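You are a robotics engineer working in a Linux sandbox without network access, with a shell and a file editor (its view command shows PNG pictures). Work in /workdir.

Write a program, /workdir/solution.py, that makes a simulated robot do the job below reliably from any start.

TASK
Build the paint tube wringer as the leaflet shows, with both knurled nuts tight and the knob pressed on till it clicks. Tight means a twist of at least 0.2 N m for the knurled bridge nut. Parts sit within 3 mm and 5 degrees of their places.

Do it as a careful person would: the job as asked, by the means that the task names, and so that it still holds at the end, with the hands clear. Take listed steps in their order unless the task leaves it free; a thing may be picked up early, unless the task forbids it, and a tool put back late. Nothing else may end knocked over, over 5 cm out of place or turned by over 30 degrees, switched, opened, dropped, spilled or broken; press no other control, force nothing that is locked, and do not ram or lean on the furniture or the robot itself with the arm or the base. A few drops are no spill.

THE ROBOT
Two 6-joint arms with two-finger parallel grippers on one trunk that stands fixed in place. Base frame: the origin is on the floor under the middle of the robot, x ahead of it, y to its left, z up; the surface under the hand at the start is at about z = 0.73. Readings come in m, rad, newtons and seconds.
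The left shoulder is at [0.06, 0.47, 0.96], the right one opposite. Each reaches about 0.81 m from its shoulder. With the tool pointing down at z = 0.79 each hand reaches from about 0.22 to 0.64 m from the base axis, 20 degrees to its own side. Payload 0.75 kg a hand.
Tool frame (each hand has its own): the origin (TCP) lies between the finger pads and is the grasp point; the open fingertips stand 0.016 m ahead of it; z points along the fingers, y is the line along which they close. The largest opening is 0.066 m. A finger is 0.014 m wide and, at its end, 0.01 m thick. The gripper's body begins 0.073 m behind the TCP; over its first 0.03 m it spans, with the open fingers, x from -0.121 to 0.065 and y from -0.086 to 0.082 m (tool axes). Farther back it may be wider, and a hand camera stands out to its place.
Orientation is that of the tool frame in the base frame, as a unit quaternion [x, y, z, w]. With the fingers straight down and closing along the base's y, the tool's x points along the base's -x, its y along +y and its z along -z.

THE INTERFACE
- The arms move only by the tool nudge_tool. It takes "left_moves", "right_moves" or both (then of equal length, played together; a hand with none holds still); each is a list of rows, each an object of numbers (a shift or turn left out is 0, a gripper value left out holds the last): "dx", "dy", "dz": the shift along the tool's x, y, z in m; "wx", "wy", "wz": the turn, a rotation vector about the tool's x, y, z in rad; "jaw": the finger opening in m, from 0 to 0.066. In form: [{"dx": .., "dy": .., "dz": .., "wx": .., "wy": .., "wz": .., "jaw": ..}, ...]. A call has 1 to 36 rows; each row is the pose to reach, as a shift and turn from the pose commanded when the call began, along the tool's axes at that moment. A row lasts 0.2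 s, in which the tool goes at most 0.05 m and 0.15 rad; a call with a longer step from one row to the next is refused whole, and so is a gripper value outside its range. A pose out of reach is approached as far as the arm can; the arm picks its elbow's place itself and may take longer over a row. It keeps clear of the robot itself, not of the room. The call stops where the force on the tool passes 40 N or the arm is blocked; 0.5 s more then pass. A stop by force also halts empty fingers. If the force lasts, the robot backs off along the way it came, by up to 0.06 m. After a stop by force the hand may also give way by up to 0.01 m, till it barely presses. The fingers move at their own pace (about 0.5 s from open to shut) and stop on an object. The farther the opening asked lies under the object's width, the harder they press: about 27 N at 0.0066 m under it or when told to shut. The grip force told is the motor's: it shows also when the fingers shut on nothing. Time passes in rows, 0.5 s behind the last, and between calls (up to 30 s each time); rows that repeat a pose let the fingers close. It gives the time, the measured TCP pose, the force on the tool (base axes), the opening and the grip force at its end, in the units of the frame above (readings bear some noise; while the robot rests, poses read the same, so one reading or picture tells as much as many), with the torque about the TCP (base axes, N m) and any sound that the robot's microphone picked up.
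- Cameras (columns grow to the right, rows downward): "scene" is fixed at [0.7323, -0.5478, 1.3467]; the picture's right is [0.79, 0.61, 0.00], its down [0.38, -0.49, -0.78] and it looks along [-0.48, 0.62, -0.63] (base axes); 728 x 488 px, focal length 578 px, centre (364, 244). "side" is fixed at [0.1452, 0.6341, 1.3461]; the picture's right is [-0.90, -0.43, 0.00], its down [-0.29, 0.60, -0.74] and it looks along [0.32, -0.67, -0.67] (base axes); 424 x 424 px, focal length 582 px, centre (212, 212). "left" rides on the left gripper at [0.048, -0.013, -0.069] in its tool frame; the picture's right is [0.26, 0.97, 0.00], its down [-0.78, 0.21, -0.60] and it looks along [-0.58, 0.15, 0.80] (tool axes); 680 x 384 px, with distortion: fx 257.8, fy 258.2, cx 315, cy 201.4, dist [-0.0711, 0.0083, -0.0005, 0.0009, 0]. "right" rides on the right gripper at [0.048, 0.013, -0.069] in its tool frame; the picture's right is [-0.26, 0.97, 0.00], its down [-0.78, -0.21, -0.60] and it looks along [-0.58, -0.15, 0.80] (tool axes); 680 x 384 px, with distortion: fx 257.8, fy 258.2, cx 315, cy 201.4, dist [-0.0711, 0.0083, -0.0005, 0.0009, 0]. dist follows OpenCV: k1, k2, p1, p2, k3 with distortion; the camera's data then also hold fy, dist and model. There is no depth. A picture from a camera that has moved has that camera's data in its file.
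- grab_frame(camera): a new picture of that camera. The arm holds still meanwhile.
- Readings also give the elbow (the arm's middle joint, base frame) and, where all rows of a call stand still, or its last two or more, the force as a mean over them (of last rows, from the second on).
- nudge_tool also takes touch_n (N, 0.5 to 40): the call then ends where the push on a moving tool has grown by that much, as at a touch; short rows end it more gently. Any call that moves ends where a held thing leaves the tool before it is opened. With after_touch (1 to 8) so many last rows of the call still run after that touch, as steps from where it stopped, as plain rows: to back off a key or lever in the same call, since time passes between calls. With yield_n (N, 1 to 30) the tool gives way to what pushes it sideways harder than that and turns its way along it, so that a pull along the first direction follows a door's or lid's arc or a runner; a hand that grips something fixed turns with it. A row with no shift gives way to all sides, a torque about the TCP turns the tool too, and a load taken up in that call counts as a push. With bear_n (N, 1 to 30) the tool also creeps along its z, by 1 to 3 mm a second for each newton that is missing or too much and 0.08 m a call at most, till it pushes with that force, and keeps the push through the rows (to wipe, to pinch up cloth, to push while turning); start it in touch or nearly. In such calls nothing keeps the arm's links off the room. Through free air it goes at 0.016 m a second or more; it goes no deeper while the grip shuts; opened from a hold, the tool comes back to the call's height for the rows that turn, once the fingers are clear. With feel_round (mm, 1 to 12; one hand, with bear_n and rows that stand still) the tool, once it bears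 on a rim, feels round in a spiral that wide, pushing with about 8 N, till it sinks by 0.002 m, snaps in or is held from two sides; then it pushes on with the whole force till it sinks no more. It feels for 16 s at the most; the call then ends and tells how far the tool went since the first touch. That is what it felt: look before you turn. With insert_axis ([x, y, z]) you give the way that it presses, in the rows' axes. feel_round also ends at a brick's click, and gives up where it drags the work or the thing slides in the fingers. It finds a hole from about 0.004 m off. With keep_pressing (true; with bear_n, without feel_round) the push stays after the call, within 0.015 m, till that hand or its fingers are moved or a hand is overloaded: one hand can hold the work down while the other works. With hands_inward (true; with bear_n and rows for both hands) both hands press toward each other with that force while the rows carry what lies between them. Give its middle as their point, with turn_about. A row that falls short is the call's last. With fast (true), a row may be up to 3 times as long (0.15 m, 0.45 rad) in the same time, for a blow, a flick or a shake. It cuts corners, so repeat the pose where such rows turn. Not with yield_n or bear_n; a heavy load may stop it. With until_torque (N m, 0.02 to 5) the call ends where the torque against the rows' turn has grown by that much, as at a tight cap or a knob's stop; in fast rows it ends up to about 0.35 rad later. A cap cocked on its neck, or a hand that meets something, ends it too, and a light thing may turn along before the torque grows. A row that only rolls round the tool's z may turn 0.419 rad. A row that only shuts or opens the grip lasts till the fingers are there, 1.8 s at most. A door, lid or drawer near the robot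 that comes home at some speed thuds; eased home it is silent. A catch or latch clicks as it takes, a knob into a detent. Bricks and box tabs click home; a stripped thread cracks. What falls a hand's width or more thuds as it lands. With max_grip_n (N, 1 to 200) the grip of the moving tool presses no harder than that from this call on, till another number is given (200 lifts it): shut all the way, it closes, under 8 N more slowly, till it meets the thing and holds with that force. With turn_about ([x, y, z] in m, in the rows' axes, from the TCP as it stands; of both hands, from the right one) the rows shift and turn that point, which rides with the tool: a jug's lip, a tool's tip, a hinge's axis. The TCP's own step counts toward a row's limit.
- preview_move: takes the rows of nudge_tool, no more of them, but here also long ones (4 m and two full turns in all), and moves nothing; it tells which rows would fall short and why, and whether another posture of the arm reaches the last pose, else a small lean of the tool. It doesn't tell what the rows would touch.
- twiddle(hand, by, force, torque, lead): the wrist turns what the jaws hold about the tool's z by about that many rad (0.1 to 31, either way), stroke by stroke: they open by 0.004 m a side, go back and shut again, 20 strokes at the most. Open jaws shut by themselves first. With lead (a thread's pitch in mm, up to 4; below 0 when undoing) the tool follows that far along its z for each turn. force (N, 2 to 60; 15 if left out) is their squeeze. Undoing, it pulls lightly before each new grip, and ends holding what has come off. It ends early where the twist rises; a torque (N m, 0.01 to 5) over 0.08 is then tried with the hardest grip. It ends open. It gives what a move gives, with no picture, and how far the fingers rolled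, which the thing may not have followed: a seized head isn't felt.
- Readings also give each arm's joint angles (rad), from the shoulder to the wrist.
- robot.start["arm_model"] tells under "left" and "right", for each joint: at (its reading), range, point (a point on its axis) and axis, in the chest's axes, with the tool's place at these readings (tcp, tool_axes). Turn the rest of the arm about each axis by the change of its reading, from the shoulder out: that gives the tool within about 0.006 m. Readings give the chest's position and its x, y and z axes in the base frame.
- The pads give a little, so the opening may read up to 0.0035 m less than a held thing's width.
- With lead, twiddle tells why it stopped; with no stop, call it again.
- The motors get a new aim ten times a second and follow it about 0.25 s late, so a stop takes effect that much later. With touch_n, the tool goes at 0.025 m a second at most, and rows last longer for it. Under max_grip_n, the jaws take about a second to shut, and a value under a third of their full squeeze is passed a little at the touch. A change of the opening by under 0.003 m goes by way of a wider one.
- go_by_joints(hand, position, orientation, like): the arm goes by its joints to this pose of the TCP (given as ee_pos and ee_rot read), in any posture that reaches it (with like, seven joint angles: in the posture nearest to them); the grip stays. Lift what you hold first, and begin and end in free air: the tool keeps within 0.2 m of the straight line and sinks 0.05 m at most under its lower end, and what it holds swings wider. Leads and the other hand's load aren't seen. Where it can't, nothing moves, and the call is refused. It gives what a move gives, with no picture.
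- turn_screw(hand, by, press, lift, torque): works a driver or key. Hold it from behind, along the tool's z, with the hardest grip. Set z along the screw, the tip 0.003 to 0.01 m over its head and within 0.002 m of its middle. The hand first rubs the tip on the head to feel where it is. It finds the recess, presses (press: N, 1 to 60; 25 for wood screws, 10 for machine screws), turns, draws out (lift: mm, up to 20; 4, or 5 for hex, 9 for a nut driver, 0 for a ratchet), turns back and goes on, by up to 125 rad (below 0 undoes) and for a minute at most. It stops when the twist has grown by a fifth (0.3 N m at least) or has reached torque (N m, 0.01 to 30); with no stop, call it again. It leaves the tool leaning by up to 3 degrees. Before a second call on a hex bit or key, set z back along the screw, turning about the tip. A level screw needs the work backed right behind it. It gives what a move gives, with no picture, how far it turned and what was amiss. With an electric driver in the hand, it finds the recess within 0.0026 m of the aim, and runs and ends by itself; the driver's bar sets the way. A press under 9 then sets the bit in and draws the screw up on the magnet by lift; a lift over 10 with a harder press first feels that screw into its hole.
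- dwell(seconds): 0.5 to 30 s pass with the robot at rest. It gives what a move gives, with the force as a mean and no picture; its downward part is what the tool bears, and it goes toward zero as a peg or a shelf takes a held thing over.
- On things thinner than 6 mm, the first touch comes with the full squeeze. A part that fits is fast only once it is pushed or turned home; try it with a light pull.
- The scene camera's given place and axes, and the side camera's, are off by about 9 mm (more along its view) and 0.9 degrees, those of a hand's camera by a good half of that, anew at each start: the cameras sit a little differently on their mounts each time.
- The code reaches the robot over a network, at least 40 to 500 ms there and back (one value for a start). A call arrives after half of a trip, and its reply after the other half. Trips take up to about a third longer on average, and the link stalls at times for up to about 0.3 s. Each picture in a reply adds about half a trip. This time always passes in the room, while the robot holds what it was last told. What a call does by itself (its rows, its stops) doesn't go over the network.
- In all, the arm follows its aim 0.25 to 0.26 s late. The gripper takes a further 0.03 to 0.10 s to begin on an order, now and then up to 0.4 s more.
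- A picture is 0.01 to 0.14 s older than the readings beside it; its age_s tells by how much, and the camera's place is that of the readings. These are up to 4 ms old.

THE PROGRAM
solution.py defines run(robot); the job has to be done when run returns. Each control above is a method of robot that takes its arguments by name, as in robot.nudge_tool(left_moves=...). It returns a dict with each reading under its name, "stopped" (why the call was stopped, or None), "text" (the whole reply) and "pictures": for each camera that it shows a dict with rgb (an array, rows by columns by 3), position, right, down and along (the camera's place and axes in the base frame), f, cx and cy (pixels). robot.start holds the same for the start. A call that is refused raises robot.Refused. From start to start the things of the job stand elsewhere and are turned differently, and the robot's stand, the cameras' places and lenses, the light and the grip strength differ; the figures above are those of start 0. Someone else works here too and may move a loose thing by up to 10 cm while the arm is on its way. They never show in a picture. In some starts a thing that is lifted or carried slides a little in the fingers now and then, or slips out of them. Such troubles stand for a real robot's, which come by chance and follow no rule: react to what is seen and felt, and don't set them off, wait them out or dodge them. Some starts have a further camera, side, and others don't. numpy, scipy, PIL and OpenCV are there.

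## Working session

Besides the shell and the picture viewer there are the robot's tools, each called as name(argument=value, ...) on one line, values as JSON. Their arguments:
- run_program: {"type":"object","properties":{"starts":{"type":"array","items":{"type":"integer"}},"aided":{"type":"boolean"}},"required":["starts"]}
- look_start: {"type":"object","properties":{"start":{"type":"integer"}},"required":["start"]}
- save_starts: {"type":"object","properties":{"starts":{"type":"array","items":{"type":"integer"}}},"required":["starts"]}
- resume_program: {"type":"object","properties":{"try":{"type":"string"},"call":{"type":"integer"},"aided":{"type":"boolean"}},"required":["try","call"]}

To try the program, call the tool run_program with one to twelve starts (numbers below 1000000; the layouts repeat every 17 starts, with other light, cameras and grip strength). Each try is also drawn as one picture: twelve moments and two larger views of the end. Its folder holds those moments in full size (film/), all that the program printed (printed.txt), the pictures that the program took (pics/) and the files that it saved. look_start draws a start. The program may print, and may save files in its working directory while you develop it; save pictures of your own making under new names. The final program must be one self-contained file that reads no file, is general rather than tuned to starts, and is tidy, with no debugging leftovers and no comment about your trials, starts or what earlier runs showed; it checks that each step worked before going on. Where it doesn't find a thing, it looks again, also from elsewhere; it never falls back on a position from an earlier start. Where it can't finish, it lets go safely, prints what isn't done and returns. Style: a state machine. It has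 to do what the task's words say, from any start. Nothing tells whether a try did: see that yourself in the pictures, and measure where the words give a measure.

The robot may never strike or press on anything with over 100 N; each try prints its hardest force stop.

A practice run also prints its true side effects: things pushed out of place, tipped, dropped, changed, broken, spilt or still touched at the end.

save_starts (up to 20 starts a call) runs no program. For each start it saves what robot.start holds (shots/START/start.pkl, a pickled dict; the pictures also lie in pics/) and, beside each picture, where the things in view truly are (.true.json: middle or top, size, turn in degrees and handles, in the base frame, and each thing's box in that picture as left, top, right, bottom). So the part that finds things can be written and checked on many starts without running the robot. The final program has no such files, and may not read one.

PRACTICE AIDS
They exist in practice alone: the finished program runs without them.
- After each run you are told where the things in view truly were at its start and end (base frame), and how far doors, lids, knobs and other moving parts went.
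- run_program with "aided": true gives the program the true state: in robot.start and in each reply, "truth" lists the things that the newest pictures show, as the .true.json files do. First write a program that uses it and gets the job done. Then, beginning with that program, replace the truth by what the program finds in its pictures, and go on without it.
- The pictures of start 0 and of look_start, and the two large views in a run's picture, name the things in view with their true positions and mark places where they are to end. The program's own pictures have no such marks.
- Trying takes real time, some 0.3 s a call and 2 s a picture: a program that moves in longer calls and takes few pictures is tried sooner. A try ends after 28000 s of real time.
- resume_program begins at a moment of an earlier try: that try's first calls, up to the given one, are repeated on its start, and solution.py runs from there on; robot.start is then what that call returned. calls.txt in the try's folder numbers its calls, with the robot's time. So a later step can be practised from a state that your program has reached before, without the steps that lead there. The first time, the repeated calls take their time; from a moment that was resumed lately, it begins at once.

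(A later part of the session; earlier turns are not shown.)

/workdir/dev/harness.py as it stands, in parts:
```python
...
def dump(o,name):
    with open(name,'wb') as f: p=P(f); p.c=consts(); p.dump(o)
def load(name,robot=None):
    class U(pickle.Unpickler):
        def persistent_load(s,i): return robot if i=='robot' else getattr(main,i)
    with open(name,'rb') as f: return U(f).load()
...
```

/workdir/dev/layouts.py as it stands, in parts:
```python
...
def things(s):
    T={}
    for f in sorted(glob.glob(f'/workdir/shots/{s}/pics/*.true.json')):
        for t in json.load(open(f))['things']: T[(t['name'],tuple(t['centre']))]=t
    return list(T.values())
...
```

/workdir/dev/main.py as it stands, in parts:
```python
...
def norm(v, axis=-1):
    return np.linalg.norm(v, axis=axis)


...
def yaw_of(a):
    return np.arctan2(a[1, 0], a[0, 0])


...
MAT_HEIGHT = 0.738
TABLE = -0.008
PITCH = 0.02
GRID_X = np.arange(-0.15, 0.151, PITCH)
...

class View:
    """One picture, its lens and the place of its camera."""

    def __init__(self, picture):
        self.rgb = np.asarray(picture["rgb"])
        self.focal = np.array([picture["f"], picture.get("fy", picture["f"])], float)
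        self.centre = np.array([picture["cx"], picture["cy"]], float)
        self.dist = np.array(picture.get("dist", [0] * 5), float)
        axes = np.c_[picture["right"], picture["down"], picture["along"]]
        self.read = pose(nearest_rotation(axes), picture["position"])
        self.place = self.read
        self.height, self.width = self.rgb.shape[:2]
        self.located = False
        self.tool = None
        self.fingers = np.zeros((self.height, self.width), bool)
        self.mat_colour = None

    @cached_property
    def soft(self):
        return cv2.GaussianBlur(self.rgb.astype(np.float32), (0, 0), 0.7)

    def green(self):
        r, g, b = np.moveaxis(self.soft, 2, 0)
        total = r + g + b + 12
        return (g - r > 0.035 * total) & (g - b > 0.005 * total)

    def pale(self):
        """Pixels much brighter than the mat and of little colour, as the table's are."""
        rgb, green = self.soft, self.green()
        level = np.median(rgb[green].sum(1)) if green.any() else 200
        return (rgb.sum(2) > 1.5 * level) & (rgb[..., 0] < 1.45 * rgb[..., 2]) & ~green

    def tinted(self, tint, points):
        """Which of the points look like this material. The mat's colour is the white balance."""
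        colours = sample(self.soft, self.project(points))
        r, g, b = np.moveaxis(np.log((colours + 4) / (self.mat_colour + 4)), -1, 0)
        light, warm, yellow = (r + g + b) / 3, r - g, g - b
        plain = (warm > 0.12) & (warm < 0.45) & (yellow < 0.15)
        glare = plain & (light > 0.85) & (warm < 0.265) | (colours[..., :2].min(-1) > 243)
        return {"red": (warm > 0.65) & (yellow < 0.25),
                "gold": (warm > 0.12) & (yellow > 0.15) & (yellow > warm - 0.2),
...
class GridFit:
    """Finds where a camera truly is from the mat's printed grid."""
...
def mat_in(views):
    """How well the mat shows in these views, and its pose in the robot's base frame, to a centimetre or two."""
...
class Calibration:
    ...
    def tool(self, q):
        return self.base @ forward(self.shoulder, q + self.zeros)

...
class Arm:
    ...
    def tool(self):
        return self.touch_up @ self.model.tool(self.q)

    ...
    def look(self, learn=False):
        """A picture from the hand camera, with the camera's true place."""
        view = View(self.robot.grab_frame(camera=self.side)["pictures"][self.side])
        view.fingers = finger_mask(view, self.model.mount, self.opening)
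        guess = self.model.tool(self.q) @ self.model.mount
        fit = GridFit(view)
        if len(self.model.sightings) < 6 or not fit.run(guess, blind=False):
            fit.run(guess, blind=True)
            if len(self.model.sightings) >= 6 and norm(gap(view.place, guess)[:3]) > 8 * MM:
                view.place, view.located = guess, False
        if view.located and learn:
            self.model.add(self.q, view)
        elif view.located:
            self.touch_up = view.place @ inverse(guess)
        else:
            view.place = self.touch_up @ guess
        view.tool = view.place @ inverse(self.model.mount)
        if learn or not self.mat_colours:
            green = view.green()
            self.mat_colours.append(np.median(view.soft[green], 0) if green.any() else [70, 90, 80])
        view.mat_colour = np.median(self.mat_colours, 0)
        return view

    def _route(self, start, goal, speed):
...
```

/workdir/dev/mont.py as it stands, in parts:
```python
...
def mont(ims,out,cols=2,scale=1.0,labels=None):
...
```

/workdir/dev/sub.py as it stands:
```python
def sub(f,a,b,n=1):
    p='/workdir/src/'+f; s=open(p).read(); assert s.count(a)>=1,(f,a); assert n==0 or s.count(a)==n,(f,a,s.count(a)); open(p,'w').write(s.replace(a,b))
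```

View /workdir/v/a.png

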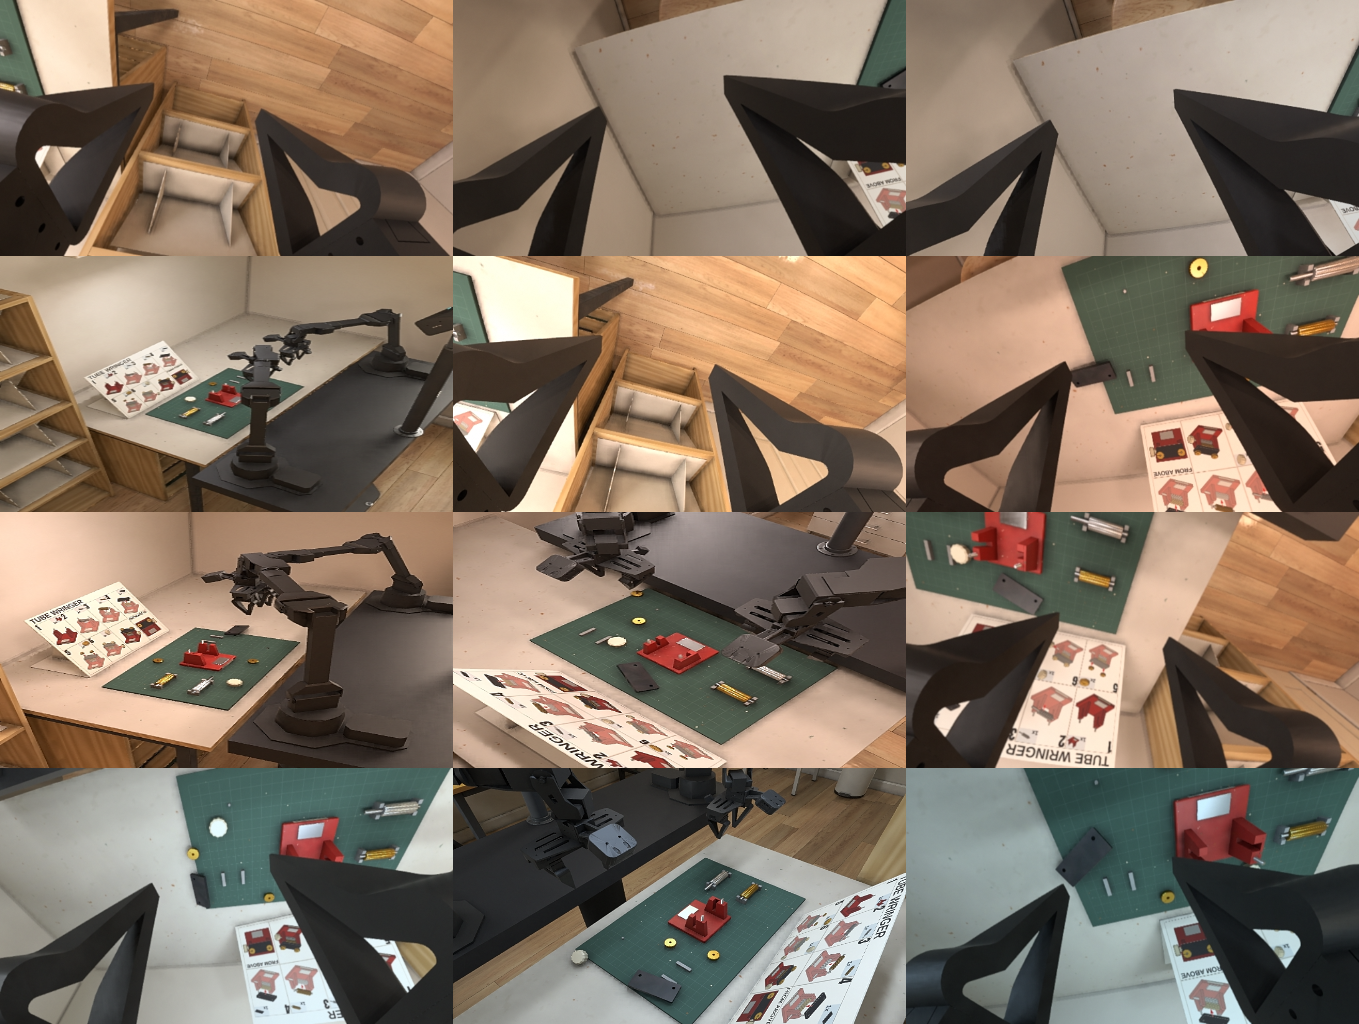

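```bash
cd /workdir; grep -n "\.soft\|\.rgb" src/*.py; cat dev/sub.py; cat build.sh; cat src/40_search.py; sed -n 95,152p src/25_shapes.py
```

```text
src/20_camera.py:34:        self.rgb = np.asarray(picture["rgb"])
src/20_camera.py:41:        self.height, self.width = self.rgb.shape[:2]
src/20_camera.py:49:        return cv2.GaussianBlur(self.rgb.astype(np.float32), (0, 0), 0.7)
src/20_camera.py:52:        r, g, b = np.moveaxis(self.soft, 2, 0)
src/20_camera.py:58:        rgb, green = self.soft, self.green()
src/20_camera.py:64:        colours = sample(self.soft, self.project(points))
src/20_camera.py:114:        self.light = np.log(view.rgb.astype(np.float32).sum(2) + 20)
src/25_shapes.py:104:    colours = sample(view.soft, probe).mean(2)
src/30_arm.py:166:            self.mat_colours.append(np.median(view.soft[green], 0) if green.any() else [70, 90, 80])
def sub(f,a,b,n=1):
    p='/workdir/src/'+f; s=open(p).read(); assert s.count(a)>=1,(f,a); assert n==0 or s.count(a)==n,(f,a,s.count(a)); open(p,'w').write(s.replace(a,b))
#!/bin/bash
# dev/main.py = src with LOG lines; dev/final.py = the same without them
cd /workdir; cat src/[0-9]*.py > dev/main.py; grep -v '^\s*LOG(' dev/main.py > dev/final.py
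cat >> dev/main.py <<'X'

def LOG(*a): pass
def wrap(a): return (a+np.pi)%(2*np.pi)-np.pi
X
python3 -m py_compile dev/main.py dev/final.py
# ---------------------------------------------------------------------------------------------- finding parts

FLAT = np.array([4 * MM, 4 * MM, 1e-6, 1e-6, 1e-6, 0.05])
LOOSE = np.array([6 * MM, 6 * MM, 5 * MM, 0.25, 0.25, 0.25])
SEARCH_CELL = 0.003
SEARCH_AREA = np.stack(np.meshgrid(np.arange(-0.2, 0.19, SEARCH_CELL), np.arange(-0.43, 0.4, SEARCH_CELL), [0.008], indexing="ij"), -1)[:, :, 0]
LEDGES = np.array([80, 15, 40, 62]) * MM


def floor_at(points):
    return np.where((np.abs(np.asarray(points)[..., :2]) < MAT_HALF).all(-1), 0.0, TABLE)


def in_sight(view, points, others):
    seen = view.shows(points)
    for shape, place in others:
        seen[seen] = ~shape.hides(place, view.place[:3, 3], points[seen])
    return seen


def cover(kind, place, views, others):
    """The share of the part's place that has the part's colour."""
    points = carry(place, kind.inside)
    seen = [hit for view in views for hit in view.tinted(kind.tint, points)[in_sight(view, points, others)]]
    return np.mean(seen) if len(seen) > 3 else 0.0


def best_views(views, spot, others, count):
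    """The views that show this spot best."""
    points = spot + np.r_[ring(0.015, 0.0, 8), [[0, 0, 0.005]]]
    worth = np.array([in_sight(view, points, others).mean() ** 2 / norm(view.place[:3, 3] - spot) for view in views])
    return [views[i] for i in np.argsort(-worth)[:count] if worth[i] > 0]


def colour_map(tint, views, others, level):
    """Over the table: the share of the views that see this colour there, just above a level."""
    points = SEARCH_AREA.reshape(-1, 3) + level * EZ
    votes, looks = np.zeros((2, len(points)), np.float32)
    for view in views:
        seen = unit(view.place[:3, 3] - points)[:, 2] > 0.4
        seen[seen] = in_sight(view, points[seen], others)
        votes[seen] += view.tinted(tint, points[seen])
        looks += seen
    return ((votes + 0.1) / (looks + 0.3)).reshape(SEARCH_AREA.shape[:2])


def guesses(kind, views, others, count, level):
    """For each patch of the part's colour and about its size, the ways the part might lie there."""
    share, matches = colour_map(kind.tint, views, others, level), []
    half = int(kind.shape.radius / SEARCH_CELL) + 5
    for rot in kind.rests:
        outline = ((kind.shape.bodies[0] - kind.centre) @ rot.T)[:, 1::-1] / SEARCH_CELL + half
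        inside = cv2.fillConvexPoly(np.zeros((2 * half + 1,) * 2, np.float32), cv2.convexHull(outline.round().astype(np.int32)), 1)
        around = grow(inside, 9) - inside
        matches.append(cv2.filter2D(share, -1, inside / inside.sum() - around / around.sum()))
    matches = np.array(matches)
    best = matches.max(0)
    peaks = np.argwhere((best >= cv2.dilate(best, np.ones((11, 11)))) & (best > 0.1))
    for i, j in sorted(peaks, key=lambda peak: -best[tuple(peak)])[:count]:
        near = np.s_[max(i - 3, 0):i + 4, max(j - 3, 0):j + 4]
        spots = [(match[near].max(), SEARCH_AREA[near].reshape(-1, 3)[match[near].argmax()]) for match in matches]
        yield [kind.lying(rot, spot, level or floor_at(spot)) for rot, (match, spot) in zip(kind.rests, spots) if match > 0.65 * best[i, j]]


def rate(kind, guess, views, others, spread, spans, least_cover=0.0):
    """The fitted pose, and from 0 to 1 how well edges and colour agree with it."""
    place, score = fit(kind.shape, guess, views, spread, others, spans)
    corners = carry(place, kind.shape.corners)
    sunk = max(0.0, (floor_at(corners) - corners[:, 2]).max() - 2 * MM)
    return place, score * np.sqrt(max(least_cover, cover(kind, place, views, others))) - 30 * sunk


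def identify(kind, starts, views, others):
    """The pose that best explains the pictures, from these first guesses. A plain way of lying is preferred."""
    views = best_views(views, carry(starts[0], kind.centre), others, 7)
    spread = FLAT * 2 if kind.stands else LOOSE

    def top(found):
        return sorted(found, key=lambda item: -item[1])

    tries = top(rate(kind, start, views[:3], others, spread, (12, 8, 5)) for start in starts)
    place, score = top(rate(kind, place, views, others, spread, (8, 5, 3)) for place, _ in tries[:4])[0]
    if kind.twins:
        fits = [rate(kind, place @ twin, views, others, spread, (4, 3)) for twin in [np.eye(4), *kind.twins]]
        place, score = most_telling(kind.shape, fits, views, others)
    spot = carry(place, kind.centre)
    for upright in kind.uprights(place):
        if angle_between(place[:3, :3] @ upright, EZ) < 0.25:
            rest = kind.lying(swing(place[:3, :3] @ upright, EZ) @ place[:3, :3], spot, floor_at(spot))
            rest, rest_score = rate(kind, rest, views, others, FLAT, (4, 3))
            if rest_score > 0.88 * score:
                return kind.squared(rest), max(score, rest_score)
    return kind.squared(place), score


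def sighted(kind, place, views, others):
    """From 0 to 1: whether the pictures show the place as well as two full views would."""
    return min(1.0, sum(in_sight(view, carry(place, kind.inside), others).mean() for view in views) / 2)


def search(kind, views, others, count, hints, possible):
    """Up to count possible poses of parts of this kind, with their scores, the surest first.
    It tries the hinted poses, then the table, then the frame's ledges."""
    found = []
    levels, least = ([0.0], 0.17) if kind.stands else ([0.0, *LEDGES], 0.25)
    for starts in chain(hints, *(guesses(kind, views, others, 2 if level else count + 3, level) for level in levels)):
        place, score = identify(kind, starts, views, others)
        found = sorted(found + [(place, score * sighted(kind, place, views, others))], key=lambda item: -item[1])
        LOG("  candidates", *[x for item in found[:3] for x in item])
        found = [(place, score) for k, (place, score) in enumerate(found)
                 if score > least and possible(place) and all(norm(place[:3, 3] - better[:3, 3]) > 0.015 for better, _ in found[:k])]
        if sum(score > 0.5 for _, score in found) >= count:
            break
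    return found[:count]




def edge_peaks(view, points, tangents, span):
    """For each model point: its pixel, the direction across its edge, and the colour steps along that line."""
    pixels = view.project(points)
    along = unit(view.project(points + 0.1 * MM * tangents) - pixels)
    across = along[:, ::-1] * [-1, 1]
    steps = np.arange(-span - 1, span + 1.01, 0.5)
    probe = pixels[:, None, None] + steps[:, None, None] * across[:, None, None] + np.c_[[-1.2, 0, 1.2]] * along[:, None, None]
    colours = sample(view.soft, probe).mean(2)
    change = norm((colours[:, 2:] - colours[:, :-2]) @ COLOUR_MIX) / (colours.mean((1, 2))[:, None] + 25)
    a, b, c = change[:, :-2], change[:, 1:-1], change[:, 2:]
    offsets = steps[2:-2] + 0.25 * np.clip((a - c) / np.minimum(a - 2 * b + c, -1e-9), -1, 1)
    strength = np.where((b > a) & (b >= c), b ** 2 / (b ** 2 + CLEAR_EDGE ** 2), 0)
    return pixels, across, offsets, strength * (0.5 + 0.5 * b / (change.max(1, keepdims=True) + 1e-9))


def fit(shape, guess, views, spread, others=(), spans=(8, 4, 3)):
    """Moves the shape onto the pictures' edges. The spread (six deviations in the outer axes, or their
    covariance) tells how far from the guess it may be. Gives the pose and a score from 0 to 1."""
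    spread = np.asarray(spread, float)
    trust = np.linalg.inv(np.diag(spread ** 2) if spread.ndim == 1 else spread)
    place, score = guess, 0.0
    for span in spans:
        slopes, offsets, strengths = [], [], []
        for view in views:
            points, tangents, _ = shape.edges(place, view, others)
            if len(points):
                pixels, across, offset, strength = edge_peaks(view, points, tangents, span)
                slope = np.stack([((view.project(points + 1e-5 * e) - pixels) * across).sum(1) for e in np.eye(3)], 1) / 1e-5
                slopes.append(np.c_[slope, np.cross(points - place[:3, 3], slope)])
                offsets.append(offset)
                strengths.append(strength)
        if sum(map(len, slopes)) < 12:
            return place, 0.0
        slope, offset, strength = map(np.concatenate, (slopes, offsets, strengths))
        step, away = np.zeros(6), gap(place, guess)
        for width in np.geomspace(span / 2.5, max(0.6, span / 7), 7):
            miss = offset - (slope @ step)[:, None]
            belief = strength * np.exp(-(miss / width) ** 2 / 2)
            belief /= belief.sum(1, keepdims=True) + 0.15
            weight = 0.5 / max(1, width) ** 2
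            step += np.linalg.solve(weight * slope.T @ (slope * belief.sum(1)[:, None]) + trust,
                                    weight * slope.T @ (belief * miss).sum(1) - trust @ (away + step))
        place = stepped(place, step)
        score = (strength * np.exp(-(offset - (slope @ step)[:, None]) ** 2 / 2)).max(1).mean()
    return place, score


def best_of(fits):
    return max(fits, key=lambda found: found[1])


def most_telling(shape, fits, views, others):
    """The fit that explains the most edges beyond those that would match by chance."""
    return max(fits, key=lambda found: (found[1] - CHANCE_MATCH) * sum(len(shape.edges(found[0], view, others)[0]) for view in views))
```

```bash
cd /workdir; cp -r src src_ctx13; cd dev; cat > /tmp/e.py <<'E'
from sub import sub
sub('20_camera.py','''TABLE = -0.008
''','''MAT_COLOUR = np.array([68.0, 86.0, 76.0])
MAT_HUE_RANGE = np.array([0.04, 0.036])
TABLE = -0.008
''')
sub('20_camera.py','''class View:
''','''def hue(colours):
    """How much more green these colours have than red, and than blue."""
    return (colours[..., 1:2] - colours[..., ::2]) / (colours.sum(-1, keepdims=True) + 12)


class View:
''')
sub('20_camera.py','''        self.mat_colour = None

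''','''
''')
sub('20_camera.py','''    def green(self):
        r, g, b = np.moveaxis(self.soft, 2, 0)
        total = r + g + b + 12
        return (g - r > 0.035 * total) & (g - b > 0.005 * total)

    def pale(self):
        """Pixels much brighter than the mat and of little colour, as the table's are."""
        rgb, green = self.soft, self.green()
        level = np.median(rgb[green].sum(1)) if green.any() else 200
        return (rgb.sum(2) > 1.5 * level) & (rgb[..., 0] < 1.45 * rgb[..., 2]) & ~green
''','''    @cached_property
    def mat_colour(self):
        """Each camera has a colour cast of its own. The mat is the greenest surface, if any is green at all."""
        hues = hue(self.soft)
        greenness = cv2.erode(hues[..., 0], np.ones((5, 5), np.uint8))
        greenest = np.median(hues[greenness >= np.percentile(greenness, 99.3)], 0)
        return np.median(self.soft[(hues > greenest - MAT_HUE_RANGE).all(-1)], 0) if greenest[0] > 0.012 else MAT_COLOUR

    def green(self):
        return (hue(self.soft) > hue(self.mat_colour) - MAT_HUE_RANGE).all(-1)

    def pale(self):
        """Pixels much brighter than the mat and of little colour, as the table's are."""
        gain = self.soft / self.mat_colour
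        return (gain.mean(2) > 1.5) & (gain[..., 0] < 1.6 * gain[..., 2]) & ~self.green()
''')
sub('30_arm.py','''        if learn or not self.mat_colours:
            green = view.green()
            self.mat_colours.append(np.median(view.soft[green], 0) if green.any() else [70, 90, 80])
        view.mat_colour = np.median(self.mat_colours, 0)
''','')
sub('30_arm.py','''        guess = self.model.tool(self.q) @ self.model.mount
        fit = GridFit(view)
''','''        if learn or not self.mat_colours:
            self.mat_colours.append(view.mat_colour)
        view.mat_colour = np.median(self.mat_colours, 0)
        guess = self.model.tool(self.q) @ self.model.mount
        fit = GridFit(view)
''')
E
cp main.py /tmp/old_main.py; PYTHONPATH=. python3 /tmp/e.py; cd ..; ./build.sh; cd dev; cat > /tmp/fm.py <<'E'
import json,glob,os,pickle,sys,time
import numpy as np,cv2
import main,layouts
sys.path.insert(0,'/tmp'); import old_main
np.set_printoptions(precision=3,suppress=True,linewidth=150)
rows=pickle.load(open('/tmp/cast.pkl','rb')); D={r[0]:r[-1] for r in rows}
out=[]
for s,d in list(D.items())[int(sys.argv[1])::2]:
    T=layouts.things(s%17); m=np.array([t for t in T if 'mat' in t['name']][0]['centre'])
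    P=[]
    for cam in('scene','side','left','right'):
        f=f'{d}/pics/000_{cam}'; p=json.load(open(f+'.json')); p['rgb']=np.ascontiguousarray(cv2.imread(f+'.png')[...,::-1]); P.append(p)
    V=[main.View(p) for p in P]; O=[old_main.View(p) for p in P]
    sc,pl=main.mat_in(V); sc2,pl2=main.mat_in([V[0]]+V[2:])
    out.append((s,sc,sc2,np.linalg.norm(pl[:2,3]-m[:2]),np.linalg.norm(pl2[:2,3]-m[:2]),np.degrees(main.yaw_of(pl2)),*[ (v.green()!=o.green()).mean() for v,o in zip(V,O)],*[ (v.pale()!=o.pale()).mean() for v,o in zip(V,O)]))
pickle.dump(out,open(f'/tmp/fm{sys.argv[1]}.pkl','wb'))
E
time (PYTHONPATH=. python3 /tmp/fm.py 0 & PYTHONPATH=. python3 /tmp/fm.py 1; wait); python3 -c "
import pickle,numpy as np
np.set_printoptions(precision=3,suppress=True,linewidth=170)
A=np.array(pickle.load(open('/tmp/fm0.pkl','rb'))+pickle.load(open('/tmp/fm1.pkl','rb')))
print(np.percentile(A,[0,5,50,95,100],axis=0))
print(A[np.argsort(-A[:,4])[:5]]);print(A[np.argsort(-A[:,6:10].max(1))[:8]])"
```

```text
Traceback (most recent call last):
  File "/tmp/fm.py", line 2, in <module>
    import numpy as np,cv2
ModuleNotFoundError: No module named 'cv2'
Traceback (most recent call last):
  File "/tmp/fm.py", line 2, in <module>
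    import numpy as np,cv2
ModuleNotFoundError: No module named 'cv2'

real	0m0.341s
user	0m0.529s
sys	0m0.067s
Traceback (most recent call last):
  File "<string>", line 4, in <module>
    A=np.array(pickle.load(open('/tmp/fm0.pkl','rb'))+pickle.load(open('/tmp/fm1.pkl','rb')))
                           ~~~~^^^^^^^^^^^^^^^^^^^^^
FileNotFoundError: [Errno 2] No such file or directory: '/tmp/fm0.pkl'
```

```bash
cd /workdir/dev; export PYTHONPATH=.:$PYTHONPATH; time (python3 /tmp/fm.py 0 & python3 /tmp/fm.py 1; wait); python3 -c "
import pickle,numpy as np
np.set_printoptions(precision=3,suppress=True,linewidth=170)
A=np.array(pickle.load(open('/tmp/fm0.pkl','rb'))+pickle.load(open('/tmp/fm1.pkl','rb')))
print(np.percentile(A,[0,5,50,95,100],axis=0))
print(A[np.argsort(-A[:,4])[:5]]);print(A[np.argsort(-A[:,6:10].max(1))[:8]])"
```

```text
[[   0.       1.426    0.746    0.002    0.002   -4.       0.       0.       0.       0.       0.001    0.001    0.       0.001]
 [   7.15     1.689    1.174    0.002    0.004   -2.       0.       0.       0.       0.       0.002    0.002    0.001    0.002]
 [ 146.5      2.185    1.576    0.009    0.012    0.       0.001    0.002    0.001    0.001    0.007    0.007    0.006    0.004]
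 [1031.85     2.459    1.791    0.019    0.025    2.       0.004    0.006    0.006    0.006    0.028    0.054    0.023    0.03 ]
 [1039.       2.505    1.859    0.025    0.035    4.       0.055    0.013    0.009    0.2      0.059    0.157    0.036    0.326]]
[[1004.       2.156    1.743    0.009    0.035    0.       0.001    0.002    0.005    0.       0.01     0.004    0.008    0.002]
 [ 105.       1.559    1.161    0.025    0.031    0.       0.001    0.001    0.002    0.009    0.005    0.054    0.01     0.011]
 [ 194.       2.078    1.432    0.023    0.03     0.       0.       0.002    0.001    0.003    0.008    0.002    0.008    0.011]
 [  92.       2.187    1.536    0.02     0.03     0.       0.       0.002    0.001    0.       0.003    0.012    0.008    0.009]
 [ 180.       2.362    1.674    0.024    0.029    0.       0.001    0.       0.       0.001    0.003    0.008    0.012    0.002]]
[[ 186.       2.482    1.804    0.002    0.005    0.       0.001    0.002    0.003    0.2      0.009    0.015    0.004    0.326]
 [  96.       2.375    1.767    0.005    0.009    0.       0.055    0.002    0.001    0.003    0.02     0.012    0.012    0.004]
 [1038.       2.114    1.416    0.008    0.01     0.       0.001    0.001    0.       0.019    0.036    0.008    0.004    0.01 ]
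 [  71.       1.925    1.263    0.011    0.016   -2.       0.001    0.013    0.       0.001    0.014    0.029    0.002    0.003]
 [1019.       2.461    1.767    0.008    0.006    0.       0.001    0.01     0.002    0.004    0.003    0.157    0.008    0.002]
 [  76.       2.051    1.407    0.004    0.007    0.       0.002    0.001    0.009    0.003    0.012    0.004    0.014    0.008]
 [   3.       1.727    1.201    0.02     0.02     0.       0.       0.002    0.009    0.002    0.002    0.004    0.035    0.003]
 [  74.       2.259    1.636    0.009    0.025    0.       0.001    0.009    0.       0.003    0.003    0.034    0.004    0.003]]
real	5m14.300s
user	10m5.931s
sys	0m2.228s
```

```bash
cd /workdir; grep -c . runs/056_start195/calls.txt; ls runs/056_start195/pics/*.png | sed 's/.*\///; s/.png//' | tr '\n' ' '; cat dev/before.py; cat dev/mont.py
```

```text
802
000_left 000_right 000_scene 000_side 006_right 009_right 011_right 014_right 016_right 019_right 022_right 024_right 027_right 030_right 033_right 035_right 038_right 040_right 043_right 045_right 048_right 050_right 054_left 057_left 059_left 062_left 064_left 067_left 069_left 072_left 074_left 077_left 079_left 082_left 084_left 087_left 089_left 091_left 094_left 099_left 106_left 109_left 138_left 143_left 147_left 153_left 156_left 182_left 186_left 190_left 196_left 200_left 214_left 219_left 222_left 228_left 233_left 249_left 265_left 267_left 269_left 271_left 273_left 276_left 278_left 282_right 284_right 287_right 289_right 291_right 293_right 295_right 297_right 302_left 319_left 321_left 323_left 325_left 327_left 329_left 331_left 336_right 338_right 340_right 342_right 344_right 346_right 348_right 351_right 356_left 369_left 373_left 397_left 404_left 435_left 443_left 465_left 468_left 476_left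 478_left 480_left 482_left 484_left 486_left 488_left 492_right 495_right 497_right 499_right 501_right 503_right 505_right 507_right 512_left 519_left 521_left 523_left 525_left 527_left 529_left 532_left 536_right 538_right 540_right 542_right 544_right 546_right 548_right 550_right 555_left 562_left 564_left 566_left 568_left 570_left 572_left 574_left 579_right 581_right 583_right 585_right 587_right 589_right 591_right 593_right 598_left 605_left 607_left 609_left 611_left 613_left 615_left 617_left 622_right 624_right 626_right 628_right 630_right 632_right 634_right 636_right 640_left 648_left 650_left 652_left 654_left 656_left 658_left 660_left 664_right 666_right 668_right 670_right 672_right 674_right 676_right 679_right 683_left 690_left 692_left 694_left 696_left 698_left 700_left 703_left 707_right 709_right 711_right 713_right 715_right 717_right 719_right 721_right 725_left 733_left 735_left 737_left 739_left 741_left 743_left 745_left 749_right 751_right 753_right 755_right 757_right 759_right 761_right 763_right 768_left 775_left 777_left 779_left 781_left 783_left 785_left 787_left 792_right 794_right 796_right 798_right 800_right 802_right 804_right 806_right 810_left 817_left 819_left 821_left 823_left 826_left 828_left 830_left 834_right 836_right 838_right 840_right 842_right 844_right 846_right 848_right 852_left # the pictures before each recovery of a plain run
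import sys,glob,cv2
from mont import mont
ims=[];lab=[]
for run in sys.argv[1:]:
    C=[l.split() for l in open(f'/workdir/runs/{run}/calls.txt')]; pics=sorted(f for f in glob.glob(f'/workdir/runs/{run}/pics/*.png') if '/000_' not in f)
    grabs=[c for c in C if c[3]=='grab_frame']
    for c in C[2:]:
        if c[3]=='go_by_joints':
            k=sum(int(g[0])<int(c[0]) for g in grabs); print(run,c,[' '.join(x[:2]) for x in C[int(grabs[k-1][0])-1:int(c[0])]])
            for j in range(k-3,k+1): ims.append(cv2.imread(pics[j])[20:350,110:540]); lab.append(f'{run[-3:]} {grabs[j][0]} {grabs[j][1]}s')
mont(ims,'/workdir/v/a.png',4,0.8,lab)
import sys,pickle,cv2,numpy as np
def mont(ims,out,cols=2,scale=1.0,labels=None):
    o=[]
    for i,im in enumerate(ims):
        im=cv2.resize(im,None,fx=scale,fy=scale,interpolation=cv2.INTER_CUBIC) if scale!=1 else im.copy()
        if labels: cv2.putText(im,str(labels[i]),(4,16),0,0.5,(0,255,255),1,cv2.LINE_AA)
        o.append(im)
    h=max(i.shape[0] for i in o); w=max(i.shape[1] for i in o)
    o=[cv2.copyMakeBorder(i,0,h-i.shape[0],0,w-i.shape[1],0) for i in o]
    while len(o)%cols: o.append(np.zeros_like(o[0]))
    cv2.imwrite(out,np.vstack([np.hstack(o[i:i+cols]) for i in range(0,len(o),cols)]))
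if __name__=='__main__':
    log=pickle.load(open(sys.argv[1],'rb'))
    idx=eval(sys.argv[2]); cols=int(sys.argv[3]) if len(sys.argv)>3 else 2; sc=float(sys.argv[4]) if len(sys.argv)>4 else 1
    mont([np.ascontiguousarray(log[i]['pic']['rgb'][...,::-1]) for i in idx],'/workdir/v/a.png',cols,sc,[f"{i} {log[i]['tag']} {log[i]['cam']}" for i in idx])
```

```bash
cd /workdir/dev; export PYTHONPATH=.:$PYTHONPATH; cat > /tmp/m.py <<'E'
import sys,cv2
from mont import mont
run=sys.argv[1]; N=sys.argv[2:]
mont([cv2.imread(f'/workdir/runs/{run}/pics/{n}.png')[60:330,170:490] for n in N],'/workdir/v/a.png',4,1.1,N)
E
python3 /tmp/m.py 056_start195 222_left 228_left 233_left 249_left 265_left 302_left 319_left 356_left 369_left 373_left 397_left 404_left 435_left 443_left 465_left 468_left; sed -n 195,250p ../runs/056_start195/calls.txt | tr '\n' ';'
```

```text
195 404.9 s nudge_tool;196 406.5 s nudge_tool;197 406.7 s grab_frame;198 414.9 s nudge_tool;199 419.8 s nudge_tool;200 421.5 s nudge_tool;201 421.7 s grab_frame;202 423.2 s nudge_tool;203 424.3 s nudge_tool;204 425.4 s nudge_tool;205 426.5 s nudge_tool;206 427.6 s nudge_tool;207 428.7 s nudge_tool;208 429.7 s nudge_tool;209 430.8 s nudge_tool;210 432.0 s nudge_tool;211 433.1 s nudge_tool;212 434.2 s nudge_tool;213 435.2 s nudge_tool;214 436.4 s nudge_tool;215 437.5 s nudge_tool;216 437.7 s grab_frame;217 439.1 s nudge_tool;218 440.3 s nudge_tool;219 441.7 s nudge_tool;220 443.0 s nudge_tool;221 444.1 s nudge_tool;222 445.3 s nudge_tool;223 446.4 s nudge_tool;224 447.9 s nudge_tool;225 450.2 s nudge_tool;226 451.3 s nudge_tool;227 453.3 s nudge_tool;228 454.2 s go_by_joints;229 462.3 s nudge_tool;230 467.0 s nudge_tool;231 467.2 s grab_frame;232 470.5 s nudge_tool;233 470.7 s grab_frame;234 478.2 s nudge_tool;235 478.4 s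 grab_frame;236 482.1 s nudge_tool;237 482.3 s grab_frame;238 486.4 s nudge_tool;239 486.6 s grab_frame;240 488.8 s nudge_tool;241 489.0 s grab_frame;242 492.9 s nudge_tool;243 493.1 s grab_frame;244 499.9 s nudge_tool;245 507.9 s nudge_tool;246 509.2 s nudge_tool;247 509.4 s grab_frame;248 511.5 s nudge_tool;249 511.7 s grab_frame;250 518.5 s nudge_tool;
```

View /workdir/v/a.png

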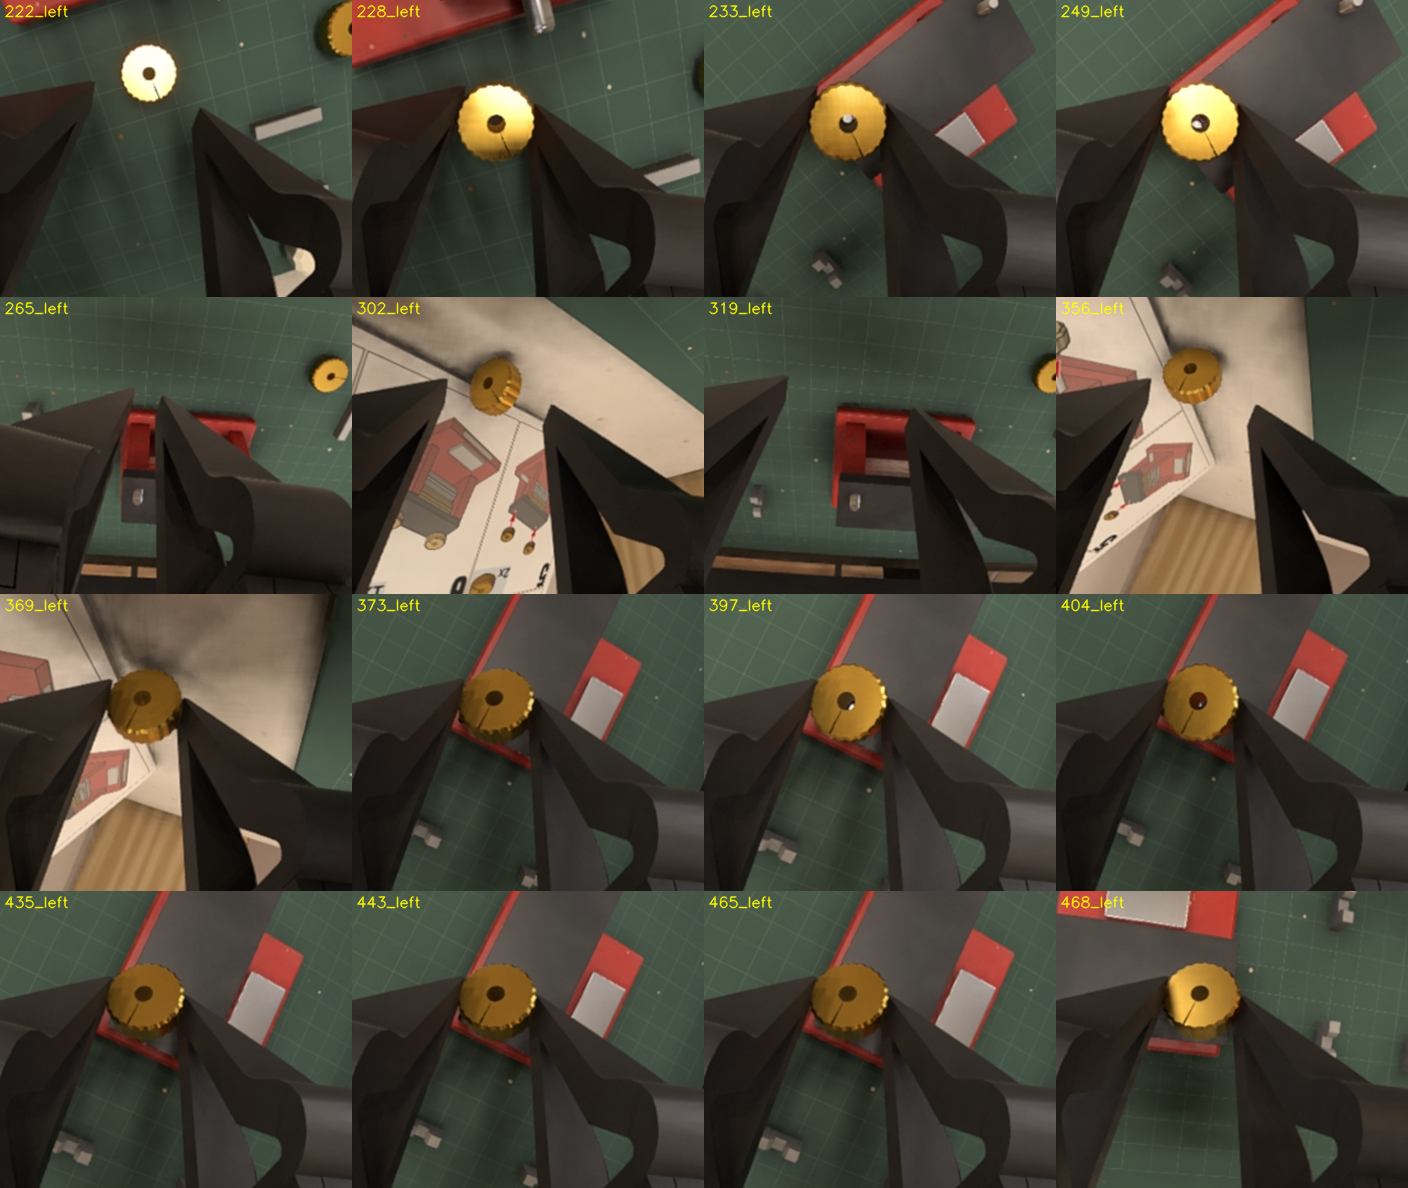

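```bash
cd /workdir; cat src/27_parts.py; cat src/35_kinds.py; cat /tmp/g.py
```

```text
# ---------------------------------------------------------------------------------------------- the kit

SLOT_X, STUD_X, STUD_Y, STUD_TOP, CHEEK_TOP = 20.0, 37.0, 40.0, 93.3, 74.0
BRIDGE_THICK = 9.0
SHAFT_END = 67.6
ALONG_SHAFT = turn([np.pi / 2, 0, 0])


def frame_shape():
    bodies = [block((-55, 59.6), (-57.8, 57.8), (5, 15)), block((-49.3, -20.6), (-25.3, 25.3), (15, 19.5)),
              prism([(-9.7, 15), (52, 15), (46, CHEEK_TOP), (2, CHEEK_TOP)], (46, 49.7))]
    for side in (-1, 1):
        faces = (34.2 * side, 46 * side)
        bodies += [prism([(-9.7, 15), (15.7, 15), (15.7, 69), (13.8, CHEEK_TOP), (2, CHEEK_TOP)], faces),
                   prism([(52, 15), (24.3, 15), (24.3, 69), (26.2, CHEEK_TOP), (46, CHEEK_TOP)], faces),
                   block((14, 26), faces, (15, 33.7)),
                   rod((2.7, CHEEK_TOP), (2.7, STUD_TOP - 1), (1.8, STUD_TOP), sides=12, at=(STUD_X, STUD_Y * side))]
    return Shape(bodies, step=3)


def roller_shape(long_end):
    return Shape([rod((10.8, -32.5), (10.8, 32.5)), rod((3, -44.3), (3.8, -43.3), (3.8, long_end - 1), (3, long_end), sides=12)])


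FRAME = frame_shape()
STEEL, BRASS = roller_shape(SHAFT_END), roller_shape(44.3)
BRIDGE = Shape([block((-23, 23), (-51.9, 51.9), (0, BRIDGE_THICK))] + [block((-10, -4), (y - 4, y + 4), (-8, 0)) for y in (-40, 40)],
               [(ring(3.2, z, 12, (10, y)), way * EZ) for y in (-STUD_Y, STUD_Y) for z, way in ((BRIDGE_THICK, 1), (0, -1))])
NUT = Shape([rod((13.2, 4), (13.85, 4.8), (13.85, 13.2), (13.2, 14), sides=32), rod((6.5, 0), (6.5, 4), sides=16)],
            [(ring(3.2, 14, 12), EZ), (ring(3.2, 0, 12), -EZ)])
KNOB = Shape([rod((18.8, 8), (18.8, 19.8), (16, 23), sides=36), rod((9.5, 0), (9.5, 8), sides=20)], [(ring(4, 0, 10), -EZ)])


FIXTURES = Shape([block((x - 15, x + 15), (y - 5, y + 5), (0, 19)) for x in (-60, 40) for y in (134, 216)]
                 + [block((46, 88), (y - 5, y + 5), (0, 9)) for y in (-145, -195)] + [rod((4, 0), (4, 12), sides=8, at=(-105, -165))], step=20)
ROBOT_FRONT = 0.185
ROBOT_SLAB = Shape([block((-300, 179), (-700, 700), (770, 836))], step=500)


def spread_about(place, deviations, origin):
    """The covariance at an origin, in the outer axes, of deviations along and about the axes of a place."""
    lever = np.kron(np.eye(2), place[:3, :3])
    lever[:3, 3:] = np.cross(place[:3, :3].T, origin - place[:3, 3]).T
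    return lever @ np.diag(np.asarray(deviations) ** 2) @ lever.T


# ---------------------------------------------------------------------------------------------- grips

class Grip:
    """A way to hold a part: the tool's pose in the part's frame. A rough one only serves to shift the part."""

    def __init__(self, tool, width, opening, cost=0.0, rough=False):
        self.tool, self.width, self.opening, self.cost, self.rough = tool, width, opening, cost, rough


def grip_from_above(lying, point, floor, width, opening, lean, skew=0, cost=0.0, rough=False):
    """For a part with the attitude lying: the jaws close along y, the middle line of their pads passes through the point,
    and their ends come down to floor below it (mm). The tool leans about y and is skewed about x (degrees)."""
    rot = DOWN @ rot_y(np.radians(lean))
    back = pose(None, -EZ * (floor * MM + (PAD @ rot[2]).min()) / rot[2, 2])
    tool = pose(lying.T @ turn(EX * np.radians(skew)) @ rot, np.array(point) * MM) @ back
    return Grip(tool, width * MM, opening * MM, cost + (lean / 25) ** 2, rough)


class Kind:
    """A sort of part: its shape and look, how it may be held, how it is symmetric, how it may lie, and the points that guide it in.
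    Its twins are the turned poses that look much like it. One without grips stands on the mat throughout."""

    def __init__(self, shape, tint, grips, turns, rests, guides=((0, 0, 0),), twins=()):
        self.shape, self.tint, self.grips, self.rests = shape, tint, grips, rests
        self.guides = np.array(guides) * MM
        self.fine_grips = [grip for grip in grips if not grip.rough]
        self.stands = not grips
        self.turns = np.array([pose(rot) for rot in turns])
        body = shape.bodies[0]
        self.centre = (body.min(0) + body.max(0)) / 2
        self.twins = [pose(rot, self.centre - rot @ self.centre) for rot in twins]
        self.inside = self.centre + 0.6 * (np.linspace(body, self.centre, 3, endpoint=False).reshape(-1, 3) - self.centre)

    def squared(self, place):
        """The same pose of a round part, with its x level."""
        if len(self.turns) == 1:
            return place
        axis = place[:3, 2]
        x = unit(np.cross(EZ, axis) if abs(axis[2]) < 0.995 else np.cross(EY, axis))
        return pose(np.c_[x, np.cross(axis, x), axis], place[:3, 3])

    def uprights(self, place):
        """The part's own directions that point up when it lies on a level floor."""
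        if self.shape in (STEEL, BRASS):
            return [unit(place[2, :3] * [1, 1, 0])]
        return [BRIDGE_REST[2], -EZ, EX, -EX] if self.shape is BRIDGE else [EZ, -EZ]

    def overturned(self, place):
        return self.shape not in (STEEL, BRASS) and place[2, 2] < 0.6

    def righting_grips(self, place):
        """The grips that lean far enough to bring an overturned part a quarter turn toward upright."""
        low, high = -np.cos(angle_between(place[:3, 2], EZ) - np.array([0.8, 0.65]))
        return [grip for grip in self.grips if grip.rough and low < grip.tool[2, 2] < high and abs(grip.tool[2, 1]) < 0.01]

    def between_jaws(self, held):
        """How a part with this pose in the tool's frame comes to sit when the jaws shut: in their middle, its axis along the pads."""
        axis = held[:3, 1 if self.shape is BRIDGE else 2]
        rot = swing(axis, axis * [1, 0, 1]) @ held[:3, :3]
        return pose(rot, carry(held, self.centre) * [1, 0, 1] - rot @ self.centre)

    def next_rests(self, place):
        """The attitudes to lay the part down in. A hand cannot turn it right over: a nut or the knob goes by way of its rim,
        and the bridge is let go leaning on an edge or an end, so that it tips onto its feet."""
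        if self.shape in (STEEL, BRASS):
            return [rot @ ALONG_SHAFT for rot in about_z(90)]
        if self.shape is BRIDGE:
            return [rot @ rest for rest in (BRIDGE_LEANS if self.overturned(place) else [BRIDGE_REST]) for rot in about_z(45)]
        if self.overturned(place):
            return [np.eye(3), *(rot @ rot_y(np.pi / 2) for rot in about_z(45)), rot_y(np.pi)]
        return [np.eye(3)]

    def at_rest(self, place):
        """Where on the mat the part ends up when it is let go in one of those attitudes."""
        up, corners = place[:3, :3] @ BRIDGE_REST[2], carry(place, self.shape.corners)
        foot = corners[corners[:, 2] < corners[:, 2].min() + MM].mean(0)
        tip = swing(up, EZ) if self.shape is BRIDGE and up[2] > 0 else np.eye(3)
        return self.lying(tip @ place[:3, :3], foot + tip @ (carry(place, self.centre) - foot))

    def lying(self, rot, spot, floor=0.0):
        """The pose with this attitude, its centre over the spot and its lowest point on the floor."""
        height = 0.0 if self.stands else -(self.shape.corners @ rot[2]).min()
        return pose(rot, [*(spot[:2] - (rot @ self.centre)[:2]), floor + height])


def about_z(step):
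    return [rot_z(angle) for angle in np.radians(np.arange(0, 360, step))]


def round_rests():
    tipped = [rot @ rot_y(angle) for angle in (0.75, 1.7) for rot in about_z(45)]
    return [np.eye(3), rot_y(np.pi)] + tipped


def roller_grips():
    return [grip_from_above(rot_z(flip) @ ALONG_SHAFT, (0, 0, along), depth + 0.08 * abs(lean), 21.4, 35, lean,
                            cost=abs(along) / 12 + (8.5 - depth) / 3)
            for flip in (-np.pi / 2, np.pi / 2) for lean in range(-30, 31, 10) for along in (0, -12, 12) for depth in (8.5, 5.5)]


def bridge_grips():
    """The bridge lies aslant on its feet; jaws that come nearer to level get deeper round it."""
    skews, floors = {10: 0.0, 14: 1.0, 0: 0.5, -10: 1.5}, {6: 0.0, 3.5: 1.0, 0: 4.0}
    return [grip_from_above(rot_z(side * np.pi / 2), (0, along, 4.5), floor, 46, 55, lean, skew * side,
                            skews[skew] + floors[floor] + abs(along) / 12, rough=abs(along) > 15)
            for skew in skews for floor in floors for side in (-1, 1) for along in (0, -15, 15, -30, 30, -42, 42)
            for lean in (0, -8, 8, -15, 15, -22, 22, -30, 30, -37, 37, -45, 45)]


def overturned_bridge_grips():
    """Across the thickness of a bridge that stands on a long edge, and across the width of one that lies on its back."""
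    on_edge = [grip_from_above(rot_z(side * np.pi / 2) @ rot_y(edge * np.pi / 2), (-12 * edge, along, 4.5), floor, BRIDGE_THICK, 23, lean,
                               cost=abs(along) / 12 + (8 - floor) / 3, rough=True)
               for side in (-1, 1) for edge in (-1, 1) for along in (0, -18, 18) for floor in (8, 1) for lean in range(-45, 46, 15)]
    on_back = [grip_from_above(rot_z(side * np.pi / 2) @ rot_y(np.pi), (0, along, 4.5), floor, 46, 55, lean, skew, 3.5 - floor + abs(skew) / 3, rough=True)
               for side in (-1, 1) for floor in (3.5, 1.5) for lean in (0, -15, 15, -28, 28, -38, 38, -45, 45)
               for skew in (0, -8, 8, -15, 15) for along in (0, -38, 38) if abs(lean) < 30 or along * side * lean < 0]
    return on_edge + on_back


def round_grips(middle, floor, rough_floors, width, weight):
    """Across the rim of a nut or knob, whose middle is this far from the hub's end: lying on its hub, on its face, or on its rim."""
    grips = [grip_from_above(np.eye(3), (0, 0, middle), floor, width, width + 13, lean) for lean in range(-50, 51, 5)]
    for lying, depth in zip((np.eye(3), rot_y(np.pi), rot_y(np.pi / 2), rot_y(-np.pi / 2)), (*rough_floors, 7, 7)):
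        grips += [grip_from_above(lying, (0, 0, middle), depth - less, width, width + 8, lean, skew, 1 + abs(skew) / 8 + less / 2, rough=True)
                  for lean in range(-56, 57, 4) for skew in range(-16, 17, 4) for less in (0, 3.5) if abs(lean) + 2 * abs(skew) <= 60]
    for grip in grips:
        grip.cost *= weight
    return grips


def frame_kind(parts):
    """The frame with these parts on their seats."""
    bodies = FRAME.bodies + [carry(part.seat, body) for part in parts for body in part.kind.shape.bodies]
    return Kind(Shape([body / MM for body in bodies], step=3), "red", [], [np.eye(3)], about_z(15))


BRIDGE_REST = rot_y(0.283)
BRIDGE_LEANS = [rot_y(0.97), rot_y(-0.97), turn(1.37 * EX), turn(-1.37 * EX), rot_y(np.pi)]
JOURNALS, BRIDGE_HOLES = ((0, 0, -40), (0, 0, 40)), ((10, -STUD_Y, 0), (10, STUD_Y, 0))
ROLLER_RESTS = [rot @ ALONG_SHAFT for rot in about_z(22.5)]
STEEL_KIND = Kind(STEEL, "grey", roller_grips(), about_z(10), ROLLER_RESTS, JOURNALS, [rot_y(np.pi)])
BRASS_KIND = Kind(BRASS, "gold", roller_grips(), about_z(10) + [rot_y(np.pi) @ rot for rot in about_z(10)], ROLLER_RESTS[:8], JOURNALS)
BRIDGE_KIND = Kind(BRIDGE, "black", bridge_grips() + overturned_bridge_grips(), [np.eye(3)],
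                   [rot @ rot_y(tip) for rot in about_z(15) for tip in (0, 0.283, 0.55, 1.0, np.pi / 2, np.pi)],
                   BRIDGE_HOLES, [turn(np.pi * axis) for axis in np.eye(3)])
NUT_KIND = Kind(NUT, "gold", round_grips(8, 6, (5, 4.5), 26.4, 1), about_z(15), round_rests())
KNOB_KIND = Kind(KNOB, "cream", round_grips(14, 8, (4, 6), 37.6, 0.5), about_z(7.5), round_rests())


from fromp import *
K=kit(); fk=frame_kind(K[:3]); ims=[]; prev=None
for n in (222,230,234,243,246):
    v=pview('051_start173',f'{n}_left',(.34,.03))
    if not v.located and prev is not None: v.place=prev@v.guess
    else: prev=v.place@inverse(v.guess)
    print(n,v.located,H.fmt(v.place),H.fmt(v.guess))
    if n<234: continue
    sp=np.diag(main.FLAT**2)+spread_about(v.place,CAMERA_DOUBT*(1/6 if v.located else 2),np.zeros(3))
    F,s=best_of([fit(fk.shape,stepped(np.eye(4),j),[v],sp,(),(14,9,5,3)) for j in JOGS]); print(' frame',H.fmt(F),s)
    T=v.place@inverse(v.mount)
    g=pose(None,T[:3,3]+T[:3,2]*.02-[0,0,.008]) 
    N,s=best_of([fit(NUT,shifted(g,[0,0,dz]),[v],main.LOOSE*[1,1,1,.3,.3,1e-3],(),(14,9,5,3)) for dz in (-.003,0,.003)]); print(' nut',H.fmt(inverse(F@K[3].seat)@N),s,'tool',H.fmt(inverse(F@K[3].seat)@T), 'held',H.fmt(inverse(T)@N))
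    ims.append(overlay(v,[(NUT,N),(fk.shape,F)],(600,500),zoom=3)); ims.append(overlay(v,[(NUT,N),(fk.shape,F)],(600,500),zoom=3,draw=False))
mont(ims[2:],'/workdir/v/a.png',2)
```

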